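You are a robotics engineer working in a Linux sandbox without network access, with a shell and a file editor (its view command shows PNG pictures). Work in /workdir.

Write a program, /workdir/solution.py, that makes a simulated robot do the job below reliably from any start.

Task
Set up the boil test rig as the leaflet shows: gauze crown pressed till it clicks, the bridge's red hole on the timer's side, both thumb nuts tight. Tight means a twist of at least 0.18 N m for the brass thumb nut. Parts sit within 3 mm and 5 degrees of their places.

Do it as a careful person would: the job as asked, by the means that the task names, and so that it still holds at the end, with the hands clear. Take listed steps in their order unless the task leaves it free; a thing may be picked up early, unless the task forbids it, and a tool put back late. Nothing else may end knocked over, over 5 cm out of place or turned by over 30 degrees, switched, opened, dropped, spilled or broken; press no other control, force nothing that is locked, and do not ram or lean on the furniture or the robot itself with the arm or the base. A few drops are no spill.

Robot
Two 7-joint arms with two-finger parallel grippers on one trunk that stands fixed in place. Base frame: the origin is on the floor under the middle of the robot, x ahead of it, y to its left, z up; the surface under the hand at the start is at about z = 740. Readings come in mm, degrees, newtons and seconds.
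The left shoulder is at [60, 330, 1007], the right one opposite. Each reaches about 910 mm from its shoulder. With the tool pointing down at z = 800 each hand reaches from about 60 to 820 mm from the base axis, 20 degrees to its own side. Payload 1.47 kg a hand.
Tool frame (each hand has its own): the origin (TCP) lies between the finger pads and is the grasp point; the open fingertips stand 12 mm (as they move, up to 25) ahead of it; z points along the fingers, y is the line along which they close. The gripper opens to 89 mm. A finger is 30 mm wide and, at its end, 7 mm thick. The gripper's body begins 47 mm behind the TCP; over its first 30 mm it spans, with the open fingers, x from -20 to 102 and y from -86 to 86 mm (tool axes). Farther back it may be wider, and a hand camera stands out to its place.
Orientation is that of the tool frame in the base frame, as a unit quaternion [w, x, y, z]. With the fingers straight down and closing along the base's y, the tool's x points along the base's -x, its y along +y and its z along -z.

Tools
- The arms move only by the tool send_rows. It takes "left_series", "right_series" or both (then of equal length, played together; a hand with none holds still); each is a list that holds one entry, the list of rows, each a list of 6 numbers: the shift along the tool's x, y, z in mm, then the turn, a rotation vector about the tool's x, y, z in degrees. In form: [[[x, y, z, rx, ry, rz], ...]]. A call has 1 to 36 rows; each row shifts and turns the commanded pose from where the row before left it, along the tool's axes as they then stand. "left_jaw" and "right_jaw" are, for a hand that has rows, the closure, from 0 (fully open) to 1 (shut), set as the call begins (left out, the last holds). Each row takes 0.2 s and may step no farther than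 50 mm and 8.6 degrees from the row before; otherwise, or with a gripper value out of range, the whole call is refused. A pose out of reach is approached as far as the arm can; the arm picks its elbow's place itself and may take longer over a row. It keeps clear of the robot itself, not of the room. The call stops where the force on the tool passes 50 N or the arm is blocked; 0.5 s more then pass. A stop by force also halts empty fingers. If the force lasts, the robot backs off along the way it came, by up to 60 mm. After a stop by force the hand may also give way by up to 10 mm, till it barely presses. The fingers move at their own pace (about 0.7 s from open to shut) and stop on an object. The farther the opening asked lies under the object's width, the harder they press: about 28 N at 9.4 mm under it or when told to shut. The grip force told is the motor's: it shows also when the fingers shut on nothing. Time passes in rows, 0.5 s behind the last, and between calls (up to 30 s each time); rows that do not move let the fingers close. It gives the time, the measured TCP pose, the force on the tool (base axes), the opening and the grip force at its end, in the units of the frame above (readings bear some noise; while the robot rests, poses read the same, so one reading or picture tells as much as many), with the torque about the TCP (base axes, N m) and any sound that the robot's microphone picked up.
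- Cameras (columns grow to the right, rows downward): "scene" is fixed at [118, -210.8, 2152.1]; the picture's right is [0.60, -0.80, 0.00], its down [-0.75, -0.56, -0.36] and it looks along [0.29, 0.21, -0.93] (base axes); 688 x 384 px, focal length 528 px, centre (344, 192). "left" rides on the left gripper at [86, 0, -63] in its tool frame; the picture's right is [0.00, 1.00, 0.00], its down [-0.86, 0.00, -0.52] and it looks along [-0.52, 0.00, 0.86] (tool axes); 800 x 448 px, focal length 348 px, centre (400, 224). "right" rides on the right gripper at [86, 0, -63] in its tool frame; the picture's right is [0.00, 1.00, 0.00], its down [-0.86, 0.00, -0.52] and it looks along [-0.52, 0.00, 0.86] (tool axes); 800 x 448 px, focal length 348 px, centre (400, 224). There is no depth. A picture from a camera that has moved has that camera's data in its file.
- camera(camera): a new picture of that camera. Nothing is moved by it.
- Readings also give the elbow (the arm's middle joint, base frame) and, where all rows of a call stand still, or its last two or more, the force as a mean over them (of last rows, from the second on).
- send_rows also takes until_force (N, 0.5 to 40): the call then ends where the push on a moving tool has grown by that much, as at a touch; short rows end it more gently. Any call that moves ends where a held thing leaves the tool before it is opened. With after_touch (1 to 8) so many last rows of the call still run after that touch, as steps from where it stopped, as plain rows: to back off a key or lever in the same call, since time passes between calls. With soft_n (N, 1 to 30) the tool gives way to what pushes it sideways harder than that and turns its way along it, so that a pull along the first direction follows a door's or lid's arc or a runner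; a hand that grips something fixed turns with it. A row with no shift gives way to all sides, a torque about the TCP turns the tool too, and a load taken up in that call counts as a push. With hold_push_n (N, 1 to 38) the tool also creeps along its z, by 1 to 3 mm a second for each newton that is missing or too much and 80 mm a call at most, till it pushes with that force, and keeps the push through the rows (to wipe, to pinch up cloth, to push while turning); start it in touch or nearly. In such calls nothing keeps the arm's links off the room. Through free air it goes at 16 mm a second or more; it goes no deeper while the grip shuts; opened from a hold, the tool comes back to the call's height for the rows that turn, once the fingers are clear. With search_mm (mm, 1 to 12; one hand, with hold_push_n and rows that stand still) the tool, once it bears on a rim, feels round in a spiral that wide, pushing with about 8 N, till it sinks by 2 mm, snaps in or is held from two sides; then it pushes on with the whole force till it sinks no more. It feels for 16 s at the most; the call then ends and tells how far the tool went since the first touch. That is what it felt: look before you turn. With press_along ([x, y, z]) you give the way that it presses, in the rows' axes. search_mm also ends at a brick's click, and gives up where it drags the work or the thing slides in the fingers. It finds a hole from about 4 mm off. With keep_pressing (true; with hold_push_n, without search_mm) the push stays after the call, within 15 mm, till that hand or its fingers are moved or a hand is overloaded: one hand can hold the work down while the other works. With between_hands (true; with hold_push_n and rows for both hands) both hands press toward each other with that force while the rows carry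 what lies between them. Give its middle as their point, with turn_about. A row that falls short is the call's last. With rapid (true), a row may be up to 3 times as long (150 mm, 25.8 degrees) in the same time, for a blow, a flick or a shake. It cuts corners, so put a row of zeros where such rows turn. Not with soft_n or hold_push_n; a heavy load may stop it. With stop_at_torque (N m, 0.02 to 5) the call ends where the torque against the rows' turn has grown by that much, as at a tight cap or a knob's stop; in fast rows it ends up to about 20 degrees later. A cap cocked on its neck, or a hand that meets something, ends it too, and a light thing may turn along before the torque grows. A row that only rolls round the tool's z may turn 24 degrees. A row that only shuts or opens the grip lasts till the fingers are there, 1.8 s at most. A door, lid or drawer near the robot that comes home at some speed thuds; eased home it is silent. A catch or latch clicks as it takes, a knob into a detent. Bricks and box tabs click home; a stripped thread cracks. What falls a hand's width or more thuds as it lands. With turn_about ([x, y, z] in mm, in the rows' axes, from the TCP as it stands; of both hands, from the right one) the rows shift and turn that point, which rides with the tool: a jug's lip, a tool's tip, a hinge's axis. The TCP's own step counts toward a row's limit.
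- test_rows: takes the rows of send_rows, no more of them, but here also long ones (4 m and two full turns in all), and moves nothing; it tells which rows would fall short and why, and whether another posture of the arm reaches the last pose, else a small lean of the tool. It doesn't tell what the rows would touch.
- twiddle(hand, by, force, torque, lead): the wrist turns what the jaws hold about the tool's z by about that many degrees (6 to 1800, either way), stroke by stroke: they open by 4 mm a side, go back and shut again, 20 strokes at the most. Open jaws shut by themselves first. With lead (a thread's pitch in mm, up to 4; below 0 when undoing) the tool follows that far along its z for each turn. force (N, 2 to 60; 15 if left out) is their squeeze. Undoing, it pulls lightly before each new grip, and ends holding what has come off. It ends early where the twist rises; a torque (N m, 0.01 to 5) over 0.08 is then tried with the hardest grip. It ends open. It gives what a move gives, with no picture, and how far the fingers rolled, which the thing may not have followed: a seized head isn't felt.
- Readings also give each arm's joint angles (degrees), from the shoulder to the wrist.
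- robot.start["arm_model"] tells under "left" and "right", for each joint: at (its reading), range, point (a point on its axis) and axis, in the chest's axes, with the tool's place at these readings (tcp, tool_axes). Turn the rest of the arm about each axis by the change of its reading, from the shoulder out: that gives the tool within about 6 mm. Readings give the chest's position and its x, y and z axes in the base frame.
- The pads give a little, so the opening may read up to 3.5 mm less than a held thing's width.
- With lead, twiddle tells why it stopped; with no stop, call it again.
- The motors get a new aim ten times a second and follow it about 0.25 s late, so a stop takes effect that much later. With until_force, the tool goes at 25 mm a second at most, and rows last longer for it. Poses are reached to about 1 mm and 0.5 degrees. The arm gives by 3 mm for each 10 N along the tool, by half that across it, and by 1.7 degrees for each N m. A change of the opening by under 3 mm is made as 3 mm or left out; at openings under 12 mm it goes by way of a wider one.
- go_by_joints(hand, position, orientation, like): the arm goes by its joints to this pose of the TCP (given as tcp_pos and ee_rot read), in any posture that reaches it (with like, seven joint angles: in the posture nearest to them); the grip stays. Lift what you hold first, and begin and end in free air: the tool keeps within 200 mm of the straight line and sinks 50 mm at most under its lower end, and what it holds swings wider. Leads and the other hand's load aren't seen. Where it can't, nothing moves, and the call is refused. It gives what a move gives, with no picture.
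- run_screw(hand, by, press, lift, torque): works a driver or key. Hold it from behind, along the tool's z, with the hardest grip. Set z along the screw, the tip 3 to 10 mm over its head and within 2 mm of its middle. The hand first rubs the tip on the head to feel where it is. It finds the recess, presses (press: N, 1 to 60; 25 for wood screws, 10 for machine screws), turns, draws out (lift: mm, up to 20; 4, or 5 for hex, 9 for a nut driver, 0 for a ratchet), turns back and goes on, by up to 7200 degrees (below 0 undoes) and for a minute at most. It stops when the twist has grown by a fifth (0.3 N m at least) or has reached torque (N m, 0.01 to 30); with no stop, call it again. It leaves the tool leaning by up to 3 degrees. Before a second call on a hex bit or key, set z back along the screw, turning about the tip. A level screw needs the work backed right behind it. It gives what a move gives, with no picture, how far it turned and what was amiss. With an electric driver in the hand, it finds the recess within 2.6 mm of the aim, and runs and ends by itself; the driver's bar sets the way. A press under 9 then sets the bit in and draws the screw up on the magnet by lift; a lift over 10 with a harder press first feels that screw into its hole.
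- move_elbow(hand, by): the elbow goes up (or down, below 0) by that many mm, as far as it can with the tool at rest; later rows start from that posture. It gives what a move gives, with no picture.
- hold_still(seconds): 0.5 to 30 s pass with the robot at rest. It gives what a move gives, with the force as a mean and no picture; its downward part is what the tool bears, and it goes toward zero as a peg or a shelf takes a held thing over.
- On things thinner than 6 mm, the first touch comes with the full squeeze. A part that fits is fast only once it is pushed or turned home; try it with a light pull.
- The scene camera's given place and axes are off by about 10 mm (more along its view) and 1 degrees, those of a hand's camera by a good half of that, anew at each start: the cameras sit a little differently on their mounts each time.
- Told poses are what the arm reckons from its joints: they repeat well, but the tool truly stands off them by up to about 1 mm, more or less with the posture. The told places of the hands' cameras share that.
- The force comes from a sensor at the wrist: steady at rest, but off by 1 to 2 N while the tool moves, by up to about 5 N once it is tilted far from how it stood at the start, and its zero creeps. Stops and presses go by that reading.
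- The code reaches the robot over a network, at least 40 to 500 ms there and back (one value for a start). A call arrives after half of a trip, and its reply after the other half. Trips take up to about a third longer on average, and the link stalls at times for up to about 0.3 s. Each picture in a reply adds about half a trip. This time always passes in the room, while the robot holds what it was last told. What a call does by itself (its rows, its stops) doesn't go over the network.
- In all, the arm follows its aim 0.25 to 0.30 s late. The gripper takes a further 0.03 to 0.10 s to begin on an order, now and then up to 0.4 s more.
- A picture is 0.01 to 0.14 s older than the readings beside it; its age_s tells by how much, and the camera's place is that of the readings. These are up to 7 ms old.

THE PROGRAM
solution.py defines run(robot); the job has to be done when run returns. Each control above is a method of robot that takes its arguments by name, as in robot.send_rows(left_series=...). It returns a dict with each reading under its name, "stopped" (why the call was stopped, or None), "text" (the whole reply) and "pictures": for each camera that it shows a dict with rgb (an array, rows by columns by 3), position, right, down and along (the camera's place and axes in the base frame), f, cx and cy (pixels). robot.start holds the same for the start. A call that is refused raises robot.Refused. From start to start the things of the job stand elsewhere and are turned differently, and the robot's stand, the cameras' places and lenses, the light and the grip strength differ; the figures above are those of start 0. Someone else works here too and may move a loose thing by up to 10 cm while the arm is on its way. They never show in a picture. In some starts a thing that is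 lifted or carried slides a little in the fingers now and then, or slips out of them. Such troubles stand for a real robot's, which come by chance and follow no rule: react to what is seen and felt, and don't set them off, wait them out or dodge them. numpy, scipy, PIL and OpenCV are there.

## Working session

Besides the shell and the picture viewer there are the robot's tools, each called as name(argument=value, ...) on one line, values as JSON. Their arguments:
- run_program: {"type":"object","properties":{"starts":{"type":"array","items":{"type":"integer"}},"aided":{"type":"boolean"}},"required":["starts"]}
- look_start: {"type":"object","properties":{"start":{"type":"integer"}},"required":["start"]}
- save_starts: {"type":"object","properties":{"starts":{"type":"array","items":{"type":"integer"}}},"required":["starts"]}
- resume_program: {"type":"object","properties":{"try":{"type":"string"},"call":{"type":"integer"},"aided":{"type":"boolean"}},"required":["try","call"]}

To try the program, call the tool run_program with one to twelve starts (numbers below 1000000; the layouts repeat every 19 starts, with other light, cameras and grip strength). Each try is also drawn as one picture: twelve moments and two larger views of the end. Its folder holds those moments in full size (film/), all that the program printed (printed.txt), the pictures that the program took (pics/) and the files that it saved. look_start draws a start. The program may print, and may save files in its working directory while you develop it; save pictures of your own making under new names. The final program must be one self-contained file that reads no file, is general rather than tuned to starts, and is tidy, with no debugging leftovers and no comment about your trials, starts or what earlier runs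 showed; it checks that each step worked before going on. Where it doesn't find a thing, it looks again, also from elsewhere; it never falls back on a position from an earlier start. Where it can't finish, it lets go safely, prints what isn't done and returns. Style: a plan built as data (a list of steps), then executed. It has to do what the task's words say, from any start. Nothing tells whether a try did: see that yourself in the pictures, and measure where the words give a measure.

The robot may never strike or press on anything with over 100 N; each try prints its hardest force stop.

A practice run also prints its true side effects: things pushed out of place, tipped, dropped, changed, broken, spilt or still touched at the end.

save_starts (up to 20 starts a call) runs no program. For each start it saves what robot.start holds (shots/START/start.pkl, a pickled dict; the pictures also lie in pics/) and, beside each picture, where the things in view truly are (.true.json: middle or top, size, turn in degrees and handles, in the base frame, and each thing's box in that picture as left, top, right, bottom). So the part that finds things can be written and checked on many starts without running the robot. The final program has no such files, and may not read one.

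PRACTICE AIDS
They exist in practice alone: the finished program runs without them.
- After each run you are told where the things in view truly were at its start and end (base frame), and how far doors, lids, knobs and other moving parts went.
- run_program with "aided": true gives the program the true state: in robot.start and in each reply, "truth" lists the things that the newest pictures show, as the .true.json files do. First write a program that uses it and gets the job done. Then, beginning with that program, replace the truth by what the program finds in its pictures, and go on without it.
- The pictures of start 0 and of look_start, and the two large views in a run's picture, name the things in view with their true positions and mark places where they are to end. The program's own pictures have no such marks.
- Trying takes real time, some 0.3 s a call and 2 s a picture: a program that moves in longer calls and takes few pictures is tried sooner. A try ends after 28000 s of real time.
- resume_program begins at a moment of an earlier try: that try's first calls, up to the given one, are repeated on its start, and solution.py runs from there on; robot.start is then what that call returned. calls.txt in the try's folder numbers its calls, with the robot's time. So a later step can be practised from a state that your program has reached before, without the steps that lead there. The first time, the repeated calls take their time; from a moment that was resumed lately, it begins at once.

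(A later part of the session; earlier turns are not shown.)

```bash
cd /workdir && ls . src dev && cat src/10_geometry.py src/20_shapes.py
```

```text
.:
dev
pics
runs
shots
solution.py
src
start0
summ.py
survey

dev:
ba.py
cal2.npy
cal_s0.npy
cal_s1.npy
cal_s10.npy
cal_s11.npy
cal_s12.npy
cal_s13.npy
cal_s14.npy
cal_s15.npy
cal_s16.npy
cal_s17.npy
cal_s18.npy
cal_s2.npy
cal_s3.npy
cal_s4.npy
cal_s5.npy
cal_s6.npy
cal_s7.npy
cal_s8.npy
cal_s9.npy
clouds.pkl
core.py
det.py
det2.py
dims.py
kin.py
ortho.py
rig_s0.npy
rig_s1.npy
rig_s10.npy
rig_s11.npy
rig_s12.npy
rig_s13.npy
rig_s14.npy
rig_s15.npy
rig_s16.npy
rig_s17.npy
rig_s18.npy
rig_s2.npy
rig_s3.npy
rig_s4.npy
rig_s5.npy
rig_s6.npy
rig_s7.npy
rig_s8.npy
rig_s9.npy
sheet.py
t.py
t1.py
xlib.py

src:
10_geometry.py
20_shapes.py
25_models.py
30_vision.py
35_search.py
"""Sets up the boil test rig, part by part, in the order of the leaflet.

The hand cameras find each part by fitting a model of its edges to the pictures. Each step of PLAN
picks a grip that suits both where the part lies and where it goes, measures the part in the hand,
feels it into its seat and checks the result. Lengths are in mm, angles in degrees, poses are 4x4.
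"""
from dataclasses import dataclass
from functools import cached_property

import cv2
import numpy as np
from scipy.ndimage import maximum_filter
from scipy.optimize import least_squares
from scipy.spatial import cKDTree
from scipy.spatial.transform import Rotation

X, Y, Z = np.eye(3)


# ---------------------------------------------------------------- geometry

def unit(v):
    return v / np.maximum(np.linalg.norm(v, axis=-1, keepdims=True), 1e-9)


def spin(axis, degrees):
    """Rotation about an axis, by one angle or by each of many."""
    k = np.cross(np.eye(3), unit(np.asarray(axis, float)))
    a = np.radians(np.asarray(degrees, float))[..., None, None]
    return np.eye(3) + np.sin(a) * k + (1 - np.cos(a)) * (k @ k)


def turn_by(vector):
    return Rotation.from_rotvec(vector, degrees=True).as_matrix()


def turn_of(R):
    return Rotation.from_matrix(R).as_rotvec(degrees=True)


def turn_onto(a, b):
    """The smallest rotation that takes direction a onto direction b."""
    axis = np.cross(a, b)
    return spin(axis if np.linalg.norm(axis) > 1e-6 else np.cross(a, [.6, .8, 0]), angle(a, b))


def angle(a, b):
    return np.degrees(np.arccos(np.clip(np.sum(unit(a) * unit(b), -1), -1, 1)))


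def pose(R=np.eye(3), p=(0, 0, 0)):
    R, p = np.asarray(R, float), np.asarray(p, float)
    T = np.zeros(np.broadcast_shapes(R.shape[:-2], p.shape[:-1]) + (4, 4))
    T[..., :3, :3], T[..., :3, 3], T[..., 3, 3] = R, p, 1
    return T


def shift(p):
    return pose(p=p)


def swing(R, point):
    """The motion that turns by R about a point."""
    return pose(R, point - R @ point)


def inverse(T):
    return np.linalg.inv(T)


def carry(T, points):
    return np.asarray(points) @ T[:3, :3].T + T[:3, 3]


def blend(A, B, share):
    """The pose that lies a share of the way from A to B."""
    turn = turn_of(B[:3, :3] @ A[:3, :3].T)
    return pose(turn_by(turn * share) @ A[:3, :3], A[:3, 3] + share * (B[:3, 3] - A[:3, 3]))


def apart(A, B):
    """Distance and angle between two poses."""
    return np.linalg.norm(A[:3, 3] - B[:3, 3]), np.linalg.norm(turn_of(A[:3, :3].T @ B[:3, :3]))


def spaced(a, b, gap):
    """Points from a to b, about a gap apart, that leave out the ends."""
    a, b = np.asarray(a, float), np.asarray(b, float)
    n = max(1, round(np.linalg.norm(b - a) / gap))
    return a + np.multiply.outer((np.arange(n) + .5) / n, b - a)


def scattered(rows, count):
    """Up to so many of the rows, whose points lie far apart; the first ones lie farthest."""
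    picks, gap = [], np.linalg.norm(rows[:, :3] - rows[:, :3].mean(0), axis=1) + 1e3
    for _ in range(min(count, len(rows))):
        picks.append(gap.argmax())
        gap = np.minimum(gap, np.linalg.norm(rows[:, :3] - rows[picks[-1], :3], axis=1))
    return rows[picks]


def sphere(count):
    """Directions spread evenly all round."""
    z, a = spaced(-1, 1, 2 / count), np.arange(count) * np.pi * (3 - 5 ** .5)
    return np.c_[np.sqrt(1 - z * z) * np.cos(a), np.sqrt(1 - z * z) * np.sin(a), z]


BEARINGS = sphere(120)


def through_boxes(start, ray, boxes):
    """Whether each stretch from start to start + ray passes through one of the boxes."""
    ray = np.where(np.abs(ray) < 1e-9, 1e-9, ray)
    t = (boxes[:, :, None] - start) / ray
    return (np.maximum(t.min(1).max(-1), 0) < np.minimum(t.max(1).min(-1), 1)).any(0)


def outside_boxes(points, boxes):
    """Distance of each point from each box, below zero inside."""
    d = np.maximum(boxes[:, None, 0] - points, points - boxes[:, None, 1])
    return np.linalg.norm(np.maximum(d, 0), axis=-1) + np.minimum(d.max(-1), 0)


# ---------------------------------------------------------------- shapes

class Shape:
    """A rigid thing: edges to match, faces that hide them, and skin points with their colours."""

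    def __init__(self, gap=2.0, span=180.0):
        self.gap, self.span = gap, span
        self.edges = np.zeros((0, 7))     # point, direction, thickness of a wire (below 0: a fine detail)
        self.walls = np.zeros((0, 4))     # radius, height, slope and thickness of round outlines
        self.cones = np.zeros((0, 4))     # faces round z, from (r, z) to (r, z)
        self.boxes = np.zeros((0, 2, 3))
        self.skin = np.zeros((0, 3))
        self.paint = np.zeros(0, "U8")

    @cached_property
    def middle(self):
        return self.skin.mean(0)

    @cached_property
    def radius(self):
        return np.linalg.norm(self.skin - self.middle, axis=1).max()

    @cached_property
    def hull(self):
        return scattered(self.skin, 64)

    @cached_property
    def looks(self):
        """For each of the BEARINGS, a few samples to look for: point, direction and paint (-1 for an edge)."""
        table, paints = [], np.array([list(PAINTS).index(p) if p else -1 for p in self.paint])
        spots = np.c_[self.skin, 0 * self.skin, paints][paints >= 0]
        spots = spots[::len(spots) // 200 + 1]
        for eye in self.middle + 330 * BEARINGS:
            edges = self.outline(eye)
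            edges = edges[edges[:, 6] >= 0]
            edges[:, 6] = -1
            edges, shown = (rows[~self.hides(rows[:, :3], eye)] for rows in (edges, spots))
            rows = np.resize(scattered(edges, 48), (48, 7))
            if len(shown) > len(spots) / 10:
                rows[3::4] = np.resize(scattered(shown, 12), (12, 7))
            table.append(rows)
        return np.array(table, np.float32)

    def edge(self, points, directions, thick=0.0):
        directions = np.broadcast_to(unit(np.asarray(directions, float)), points.shape)
        self.edges = np.vstack([self.edges, np.c_[points, directions, np.full(len(points), thick)]])
        return self.cover(points, "") if thick > 0 else self

    def cover(self, points, colour):
        self.skin = np.vstack([self.skin, points])
        self.paint = np.r_[self.paint, np.full(len(points), colour)]
        return self

    def line(self, *corners, thick=0.0):
        for a, b in zip(corners, corners[1:]):
            self.edge(spaced(a, b, self.gap), np.subtract(b, a), thick)
        return self

    def frame(self, x0, y0, x1, y1, z):
        return self.line((x0, y0, z), (x1, y0, z), (x1, y1, z), (x0, y1, z), (x0, y0, z))

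    def cage(self, lo, hi):
        for x in (lo[0], hi[0]):
            for y in (lo[1], hi[1]):
                self.line((x, y, lo[2]), (x, y, hi[2]))
        return self.frame(*lo[:2], *hi[:2], lo[2]).frame(*lo[:2], *hi[:2], hi[2])

    def spokes(self, r, gap):
        a = spaced(-self.span, self.span, min(np.degrees(gap / max(r, .1)), 30))
        return np.c_[np.cos(np.radians(a)), np.sin(np.radians(a)), 0 * a]

    def ring(self, r, z, at=(0, 0), thick=0.0):
        out = self.spokes(r, self.gap)
        return self.edge(r * out + (*at, z), np.cross(Z, out), thick)

    def spot(self, r0, r1, z, colour, at=(0, 0)):
        for r in spaced(r0, r1, 3):
            self.cover(r * self.spokes(r, 3) + (*at, z), colour)
        return self

    def lathe(self, *profile, colour=""):
        """Faces round z. The profile runs up the outside; a third number 0 marks a faint corner."""
        for (r0, z0, *_), (r1, z1, *_) in zip(profile, profile[1:]):
            self.cones = np.vstack([self.cones, (r0, z0, r1, z1 + .01 * (z0 == z1))])
            for r, z in np.vstack([spaced((r0, z0), (r1, z1), 3), (r0, z0), (r1, z1)]):
                self.cover(r * self.spokes(r, 3) + z * Z, colour if (r, z) not in ((r0, z0), (r1, z1)) else "")
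            if z1 - z0 > 3:
                self.walls = np.vstack([self.walls] + [
                    (r, z, (r1 - r0) / (z1 - z0), 0) for r, z in spaced((r0, z0), (r1, z1), self.gap)])
        for r, z, *faint in profile:
            if r and not faint:
                self.ring(r, z)
        return self

    def block(self, lo, hi, colour="", edges=True):
        box = np.array([lo, hi], float)
        self.boxes = np.vstack([self.boxes, box[None]])
        axes = [np.linspace(a, b, int((b - a) / (1.5 * self.gap)) + 2) for a, b in box.T]
        grid = np.stack(np.meshgrid(*axes), -1).reshape(-1, 3)
        faces = (grid[:, None] == box).sum((1, 2))
        self.cover(grid[faces == 1], colour).cover(grid[faces > 1], "")
        return self.cage(lo, hi) if edges else self

    def well(self, at, inner, wall, z0, z1):
        """Four walls round a rectangular opening."""
        at, inner = np.array(at, float), np.array(inner, float) / 2
        a, b, c, d = at - inner - wall, at - inner, at + inner, at + inner + wall
        for lo, hi in ((a, (b[0], d[1])), ((c[0], a[1]), d), (a, (d[0], b[1])), ((a[0], c[1]), d)):
            self.block((*lo, z0), (*hi, z1), edges=False)
        return self.cage((*b, z0), (*c, z1)).cage((*a, z0), (*d, z1))

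    def outline(self, eye):
        """The edges together with the outlines of the round faces, as seen from a point."""
        r, z, slope, thick = self.walls.T
        cos = (r + slope * (eye[2] - z)) / max(np.hypot(*eye[:2]), 1e-6)
        rows = [self.edges]
        for side in (1, -1):
            a = np.arctan2(eye[1], eye[0]) + side * np.arccos(np.clip(cos, -1, 1))
            out = np.c_[np.cos(a), np.sin(a), 0 * a]
            real = (np.abs(cos) < .95) & (out[:, 0] >= np.cos(np.radians(self.span)))
            rows.append(np.c_[r[:, None] * out + np.outer(z, Z), unit(slope[:, None] * out + Z), thick][real])
        return np.vstack(rows)

    def hides(self, points, eye):
        """Which points the shape hides from an eye; all in the shape's own frame."""
        ray = eye - points
        start = points + 1.5 * unit(ray)
        hidden = through_boxes(start, ray, self.boxes + [[.05], [-.05]])
        r0, z0, r1, z1 = self.cones.T[:, :, None]
        slope = (r1 - r0) / (z1 - z0)
        r, dr = r0 + slope * (start[:, 2] - z0) - .05, slope * ray[:, 2]
        a = (ray[:, :2] ** 2).sum(1) - dr ** 2 + 1e-9
        b = (start[:, :2] * ray[:, :2]).sum(1) - r * dr
        square = b * b - a * ((start[:, :2] ** 2).sum(1) - r ** 2)
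        for sign in (1, -1):
            t = (sign * np.sqrt(np.abs(square)) - b) / a
            z = start[:, 2] + t * ray[:, 2]
            within = start[:, 0] + t * ray[:, 0] >= np.abs(r + t * dr) * np.cos(np.radians(self.span)) - .01
            hidden |= ((square > 0) & (t > 0) & (t < 1) & ((z - z0) * (z - z1) < 0) & within).any(0)
        return hidden
```

```bash
cd /workdir && cat src/25_models.py src/30_vision.py
```

```text
SOCKET_Y, RED_Y, FRAME_AT = 95.0, -47.0, (-53.0, -90.0)
BOARD_Z, BENCH_Z, BOARD = -10.0, -22.0, np.array([(-230.0, -380.0), (90.0, 380.0)])

# Colours against the board's wood, as logarithms of red / green, blue / green and brightness: middle, spread.
PAINTS = {
    "blue": ((-.55, .9, -.6), (.3, .3, 1.2)), "red": ((.8, .25, -.5), (.3, .2, 1.2)),
    "brown": ((.28, -.05, -.8), (.11, .22, .7)), "brass": ((.09, -.5, -.3), (.14, .25, 1.2)),
    "yellow": ((.02, -.9, -.2), (.18, .4, 1.2)), "cream": ((-.11, .16, .25), (.05, .07, .5)),
    "steel": ((-.18, .32, .3), (.06, .09, .7)), "black": ((-.1, .2, -1.3), (.15, .2, .45)),
}


def plate_shape():
    """The base plate. Its frame is the rig's: z = 0 on its face, the timer's side towards -y."""
    s = Shape(gap=3).block((-74.6, -119.6, -10), (74.6, 119.6, 0), "steel", edges=False).frame(-74.6, -119.6, 74.6, 119.6, 0)
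    for r0, r1, h in ((30, 33.45, 3.35), (55.05, 57.05, 6.15), (62.25, 64.65, 6.15)):
        s.lathe((r1, 0), (r1, h), (r0, h), (r0, 0))
    for y in (SOCKET_Y, -SOCKET_Y):
        s.block((-11.1, y - 11.1, 0), (11.1, y + 11.1, 25.7), edges=False).frame(-7.2, y - 7.2, 7.2, y + 7.2, 25.8)
        s.cage((-11.1, y - 11.1, 0), (11.1, y + 11.1, 28))
    return s.well(FRAME_AT, (31.7, 45.7), 2.65, 0, 4.85)


def board_shape():
    """What is fixed to the board: the strips round the plate, the thermometers' rack and the posts' holders."""
    s = Shape(gap=3).well((0, 0), (152, 242), 8, BOARD_Z, -2).block((-30, -355, BOARD_Z), (75, -325, 40))
    for y in (-255, -325):
        s.well((-85, y), (17, 17), 5.7, BOARD_Z, 10)
    rim = Shape().frame(*BOARD.ravel(), BOARD_Z).edges[:, :3]
    return s.cover(rim, "").cover(rim + (BENCH_Z - BOARD_Z) * Z, "")


def leaflet_shape():
    """The card that leans behind the board; upright, with the printed side towards -x."""
    return Shape(gap=6).block((0, -210, 0), (2, 210, 297), "steel")


def stand_shape():
    s = Shape(gap=3)
    for z in np.linspace(.8, 62.6, 6):
        s.ring(35.7, z, thick=1.1)
    for x in (-16, 16):
        s.line((x, -32, 56.2), (x, 32, 56.2), thick=2)
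    return s


def pot_shape():
    s = Shape().lathe((0, 0), (33.5, 0), (31.4, 51, 0), (31.6, 58.4), (28.8, 58.4), (28.8, 51, 0), (31, 3, 0))
    s.lathe((31, 3, 0), (0, 3), colour="steel")
    return s.line((32, 0, 44), (47.6, 0, 39), (47.6, 0, 25), (33, 0, 15), thick=2.6)


def screen_shape():
    s = Shape(gap=3, span=86.1).lathe((59.6, 0), (59.6, 84, 0)).ring(59.6, 84, thick=1.2)
    for out in spin(Z, [-s.span, s.span]) @ X:
        s.line(59.6 * out, 59.6 * out + 84 * Z, thick=1.0)
    for R in spin(Z, spaced(-s.span, s.span, 14.3)):
        hole = R @ spin(X, np.arange(0, 360, 45))
        s.edge(R @ (59.6, 0, 16) + hole @ (3.2 * Y), hole @ Z, thick=-1)
    return s


def post_shape():
    return Shape().block((-6.8, -6.8, 0), (6.8, 6.8, 140), "black").lathe((4, 140, 0), (4, 157), (0, 157))


def bridge_shape():
    s = Shape().block((-14.9, -110, 0), (14.9, 110, 9.8))
    for y in (SOCKET_Y, -SOCKET_Y):
        s.ring(4.75, 9.8, (0, y))
    for y, colour in ((0, "blue"), (RED_Y, "red")):
        s.ring(11.7, 9.8, (0, y)).ring(2.4, 9.8, (0, y)).spot(4, 10, 9.8, colour, (0, y))
    return s


def thermometer_shape(length, colour):
    s = Shape().lathe((0, length - 10.6), (16.8, length - 10.6), (16.8, length), (14.25, length), colour=colour)
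    s.lathe((14.25, length, 0), (0, length), colour="steel")
    s.lathe((0, length - 16), (5.5, length - 16), (5.5, length - 10.6, 0))
    return s.line((0, 0, 0), (0, 0, length - 16), thick=3.8)


def timer_shape():
    s = Shape().block((-14.5, -21.5, .7), (14.5, 21.5, 17.5), "yellow").frame(-2.6, -17, 11.5, 17, 18)
    return s.ring(3.3, 18, (-9, 9.65)).ring(3.3, 18, (-9, -9.65))


SHAPES = {
    "plate": plate_shape(),
    "board": board_shape(),
    "leaflet": leaflet_shape(),
    "pad": Shape().lathe((0, 0), (28.4, 0), (28.9, 12), (25.5, 12), (25.5, 8.2), (0, 8.2), colour="cream"),
    "cup": Shape().lathe((0, .3), (24.2, .3), (24.2, 16.3), (22.8, 16.3), (22.8, 1.5), (0, 1.5), colour="blue")
                  .ring(25.2, 10.5, thick=2),
    "wick": Shape().lathe((0, 0), (20, 0, 0), (21.5, 1.5), (21.5, 20.6), (0, 20.6), colour="black"),
    "crown": Shape().lathe((26.3, .4), (26.3, 16, 0)).lathe((26.3, 16), (15, 16), colour="brown")
                    .lathe((15, 16, 0), (0, 16)),
    "stand": stand_shape(),
    "pot": pot_shape(),
    "lid": Shape().lathe((0, 0), (28, 0), (28, 6, 0), (31.7, 6, 0), (31.7, 8), (7.8, 8, 0), colour="steel")
                  .lathe((7.8, 8), (8.5, 24.2), (5.5, 24.2), (4, 0, 0)),
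    "screen": screen_shape(),
    "post": post_shape(),
    "bridge": bridge_shape(),
    "nut": Shape().lathe((4.5, 0, 0), (8, 0), (8, 5.9, 0), (15, 5.9), (14.6, 15), (4.5, 15), (4.5, 0, 0), colour="brass"),
    "blue": thermometer_shape(94, "blue"),
    "red": thermometer_shape(116, "red"),
    "timer": timer_shape(),
}


# How each thing can rest, as tilts about its y, and the turn about its z after which it looks the same (0: any).
RESTS = {
    "plate": ((0,), 360), "leaflet": ((30,), 360), "pad": ((0, 180), 0), "cup": ((0, 180, 90), 0),
    "wick": ((0, 90), 0), "crown": ((0, 180), 0), "stand": ((0, 180, 90), 180), "pot": ((0, 180), 360),
    "lid": ((0, 147), 0), "screen": ((0, 90, -90, 45), 360), "post": ((0, 90), 90), "bridge": ((0, 180), 360),
    "nut": ((0, 180), 0), "blue": ((0, 90, 80, 180), 0), "red": ((0, 90, 82, 180), 0), "timer": ((0, 180, 90), 360),
}

# Turns after which a thing looks nearly the same.
TWINS = {
    "pot": pose(spin(Z, np.arange(0, 360, 6))), "stand": pose(spin(Z, np.arange(0, 180, 5))),
    "post": pose(spin(Z, np.arange(0, 90, 6))), "timer": pose(spin(Z, [0, 180])), "bridge": pose(spin(Z, [0, 180])),
    "screen": np.array([np.eye(4), swing(spin(X, 180), 42 * Z)]),
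}


def ground(points):
    """Height of the bench, the board or the plate under points."""
    xy = points[..., :2]
    height = np.where(((xy > BOARD[0]) & (xy < BOARD[1])).all(-1), BOARD_Z, BENCH_Z)
    return np.where((np.abs(xy) < (75, 120)).all(-1), 0, height)


def finger_reach(width):
    """How far the fingertips stand ahead of the TCP; they swing on links."""
    return np.sqrt(55 ** 2 - (width / 2 - 9) ** 2) - 30


def gripper_boxes(width):
    """The hand as boxes in the tool frame; the first two are the pads."""
    h, t = width / 2, finger_reach(width)
    finger = np.array([((-16, h, t - 39), (16, h + 7, t)), ((-8, h + 6, t - 40), (8, h + 13, t - 9)),
                       ((-15, h + 1, t - 52), (15, h + 20, t - 37)), ((-15, max(h - 12, 5), -52), (15, h + 29, t - 46)),
                       ((-8, 0, -90), (8, min(h + 50, 86), t - 57))])
    other = np.sort(finger * (1, -1, 1), axis=1)
    body = [((-26, -52, -90), (31, 52, -46)), ((-39, -52, -160), (39, 52, -90)), ((-61, -20, -121), (-25, 20, -79)),
            ((68, -17, -98), (108, 17, -57)), ((30, -7, -128), (80, 7, -80)), ((-48, -48, -290), (48, 48, -150))]
    return np.vstack([np.stack([finger, other], 1).reshape(-1, 2, 3), body])


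# ---------------------------------------------------------------- vision

def sample(image, uv):
    """Image values at pixel positions of any layout."""
    flat = np.ascontiguousarray(uv, np.float32).reshape(-1, 2)
    flat = np.vstack([flat, np.zeros((-len(flat) % 1024, 2), np.float32)]).reshape(-1, 1024, 2)
    if not len(flat):
        return np.zeros(uv.shape[:-1] + image.shape[2:], image.dtype)
    values = cv2.remap(image, flat, None, cv2.INTER_LINEAR).reshape(-1, *image.shape[2:])
    return values[:uv.size // 2].reshape(uv.shape[:-1] + image.shape[2:])


class Camera:
    """What has been learnt about a hand camera: how it sits on its mount, and its colour cast."""

    def __init__(self):
        self.mount = np.eye(4)
        self.wood = None


class View:
    """One picture from a hand camera."""

    def __init__(self, picture, camera, tool, width):
        axes = np.c_[picture["right"], picture["down"], picture["along"]]
        self.told = pose(Rotation.from_matrix(axes).as_matrix(), picture["position"])
        self.camera, self.tool, self.width = camera, tool, width
        self.f, self.centre = picture["f"], np.array([picture["cx"], picture["cy"]]) - .5
        self.rgb = np.ascontiguousarray(picture["rgb"][..., :3])
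        self.size = np.array(self.rgb.shape[1::-1])
        self.tones = cv2.GaussianBlur(np.sqrt(self.rgb.astype(np.float32) + 8) * 20, (0, 0), .6)

    @property
    def pose(self):
        return self.told @ self.camera.mount

    @cached_property
    def cues(self):
        """Half-size maps of edges in eight directions and of the paints, from blurred to sharp."""
        dx, dy = (cv2.Sobel(self.tones, -1, *order, scale=1 / 8) for order in ((1, 0), (0, 1)))
        power, double = (dx * dx + dy * dy).sum(-1), ((dx + 1j * dy) ** 2).sum(-1)
        maps = [np.maximum((double * np.exp(-2j * np.pi * k / 8)).real, 0) ** 3 / (power + 10) ** 3 for k in range(8)]
        maps = [cv2.dilate(cv2.blur(m.astype(np.float32), (2, 2)), np.ones((2, 2)))[1::2, 1::2] for m in maps]
        logs = np.log((cv2.resize(self.rgb, None, fx=.5, fy=.5, interpolation=cv2.INTER_AREA) + 6.) / (self.camera.wood + 6))
        colour = logs @ np.array([[1, -1, 0], [0, -1, 1], [1 / 3] * 3]).T
        paints = [np.exp(-(((colour - middle) / spread) ** 2).sum(-1) / 2) for middle, spread in PAINTS.values()]
        levels = []
        for size in (5, 3, 1):
            edges = np.array([cv2.GaussianBlur(cv2.dilate(m, np.ones((size, size))), (0, 0), .3 + .25 * size) for m in maps])
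            levels.append((100 * np.vstack([edges - .7 * edges.mean(0), .8 * np.array(paints)])).astype(np.int8))
        return levels

    def unexplained(self, scene):
        """Half-size map of what shows neither the fingers nor a thing of the scene."""
        known = np.zeros(self.size[::-1] // 2, np.uint8)
        for shape, T in scene:
            uv = (self.project(carry(T, shape.skin))[0] / 2).round().astype(int)
            known[tuple(np.clip(uv, 0, self.size // 2 - 1).T[::-1])] = 1
        known = cv2.morphologyEx(cv2.dilate(known, np.ones((3, 3))), cv2.MORPH_CLOSE, np.ones((5, 5)))
        for box in gripper_boxes(self.width)[:8]:
            corners = np.stack(np.meshgrid(*box.T), -1).reshape(-1, 3)
            cv2.fillConvexPoly(known, cv2.convexHull((self.project(carry(self.tool, corners))[0] / 2).astype(int)), 1)
        return np.pad(known[1:-1, 1:-1] == 0, 1)

    def project(self, points):
        local = carry(inverse(self.pose), points)
        return self.f * local[..., :2] / np.maximum(local[..., 2:], 1) + self.centre, local

    def sees(self, points, scene, margin=3):
        """Which points are in the picture and not behind a finger or a (shape, pose) of the scene."""
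        uv, local = self.project(points)
        seen = (local[:, 2] > 20) & (uv > margin).all(1) & (uv < self.size - 1 - margin).all(1)
        eye, back = self.pose[:3, 3], inverse(self.tool)
        start = carry(back, points[seen])
        ray = carry(back, eye) - start
        fingers = gripper_boxes(self.width)[:8] + [[-.6], [.6]]
        seen[seen] = ~through_boxes(start + 1.5 * unit(ray), ray, fingers)
        for shape, T in scene:
            towards = carry(T, shape.middle) - eye
            near = seen & (np.linalg.norm(np.cross(unit(points - eye), towards), axis=1) < shape.radius)
            if near.any():
                back = inverse(T)
                seen[near] = ~shape.hides(carry(back, points[near]), carry(back, eye))
        return seen

    def edges(self, shape, T, scene=()):
        """The visible edge samples of a shape, in its own frame."""
        edges = shape.outline(carry(inverse(T), self.pose[:3, 3]))
        return edges[self.sees(carry(T, edges[:, :3]), [(shape, T), *scene])]

    def across(self, edges, T):
        """Pixel positions of edge samples, their normals in the picture and their depths."""
        uv, local = self.project(carry(T, edges[:, :3]))
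        along = self.project(carry(T, edges[:, :3] + .1 * edges[:, 3:6]))[0] - uv
        return uv, unit(along[:, ::-1] * (1, -1)), local[:, 2]

    def match(self, edges, T, reach):
        """Looks across each edge sample for a step in the picture. Gives lines and their strength."""
        uv, normal, depth = self.across(edges, T)
        steps = np.arange(-reach - 1, reach + 1.01, .5)
        half = edges[:, 6] * self.f / depth / 2
        half = np.where(half > 0, np.maximum(half, .9), 0)
        along = normal[:, None, ::-1] * (1, -1)
        response = 0
        for side in (1, -1):
            at = uv[:, None] + normal[:, None] * (steps + side * half[:, None])[..., None]
            step = sum(sign * sample(self.tones, at + sign * .6 * normal[:, None] + k * along)
                       for sign in (1, -1) for k in (-1, 1))
            response = response + np.linalg.norm(step, axis=-1) / 8
        left, mid, right = response[:, :-2], response[:, 1:-1], response[:, 2:]
        merit = (mid >= left) * (mid > right) * mid / (mid + 10) * np.exp(-(steps[1:-1] / reach) ** 2)
        pick = np.arange(len(uv)), merit.argmax(1)
        bend = np.minimum(left[pick] + right[pick] - 2 * mid[pick], -1e-6)
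        offset = steps[1:-1][pick[1]] + np.clip(.25 * (left[pick] - right[pick]) / bend, -.25, .25)
        strength = (merit[pick] > 0) * mid[pick] ** 2 / (mid[pick] ** 2 + 5 ** 2)
        return uv + offset[:, None] * normal, normal, strength, offset

    def misfit(self, points, found, normal):
        """Pixel distances of points from matched lines, and their gradients in the camera frame."""
        uv, local = self.project(points)
        slope = np.c_[normal * self.f, -((uv - self.centre) * normal).sum(1)] / np.maximum(local[:, 2:], 1)
        return ((uv - found) * normal).sum(1), slope, local


def fit(shape, T, views, scene=(), reaches=(5, 3, 2, 1.5), slack=(20, 20), steps=3):
    """Moves a pose till the shape's edges lie on those in the views.

    slack is how far (mm, degrees) the pose may be off, for all axes alike or for each of the six.
    """
    first = T
    stiff = 1 / np.repeat(slack, 6 // len(slack)).astype(float) ** 2
    middle = shape.middle
    for reach in reaches:
        lines = [(view, edges[:, :3], *view.match(edges, T, reach)[:3])
                 for view in views for edges in [view.edges(shape, T, scene)] if len(edges)]
        for _ in range(steps):
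            centre = carry(T, middle)
            gone = np.r_[centre - carry(first, middle), turn_of(T[:3, :3] @ first[:3, :3].T)]
            H, g = np.diag(stiff), stiff * gone
            for view, points, found, normal, strength in lines:
                points = carry(T, points)
                error, slope, _ = view.misfit(points, found, normal)
                slope = slope @ view.pose[:3, :3].T
                J = np.c_[slope, np.radians(np.cross(points - centre, slope))]
                weight = strength / (1 + (error / (.35 * reach)) ** 2) ** 2
                H, g = H + J.T @ (J * weight[:, None]), g + J.T @ (weight * error)
            step = -np.linalg.solve(H, g)
            T = shift(step[:3]) @ swing(turn_by(step[3:]), centre) @ T
    return T


def support(shape, T, views, scene=()):
    """The share of the visible edge samples that the views bear out, and their number."""
    good = count = 0
    for view in views:
        edges = view.edges(shape, T, scene)
        if len(edges):
            _, _, strength, offset = view.match(edges, T, 1.5)
            good, count = good + (strength * np.exp(-(offset / .9) ** 2)).sum(), count + len(edges)
    return good / (count + 10), count


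def calibrate(views, sightings, height=None):
    """Finds a camera's mount, and the plate's pose, from where the plate appeared in each view."""
    camera, points = views[0].camera, SHAPES["plate"].edges[::25, :3]
    pixels = [view.project(carry(T, points))[0] for view, T in zip(views, sightings)]
    shown = [((uv > 0) & (uv < view.size)).all(1) for view, uv in zip(views, pixels)]

    def adopt(x):
        camera.mount = pose(turn_by(x[3:6]), x[:3])
        return pose(spin(Z, x[9]), (x[6], x[7], x[8] if height is None else height))

    def errors(x):
        world = carry(adopt(x), points)
        misses = [(view.project(world)[0] - uv)[mask].ravel() / 4 for view, uv, mask in zip(views, pixels, shown)]
        return np.concatenate(misses + [x[:3] / 6, x[3:6] / .4])

    first = np.r_[np.zeros(6), sightings[0][:3, 3], turn_of(sightings[0][:3, :3])[2]]
    return adopt(least_squares(errors, first).x)
```

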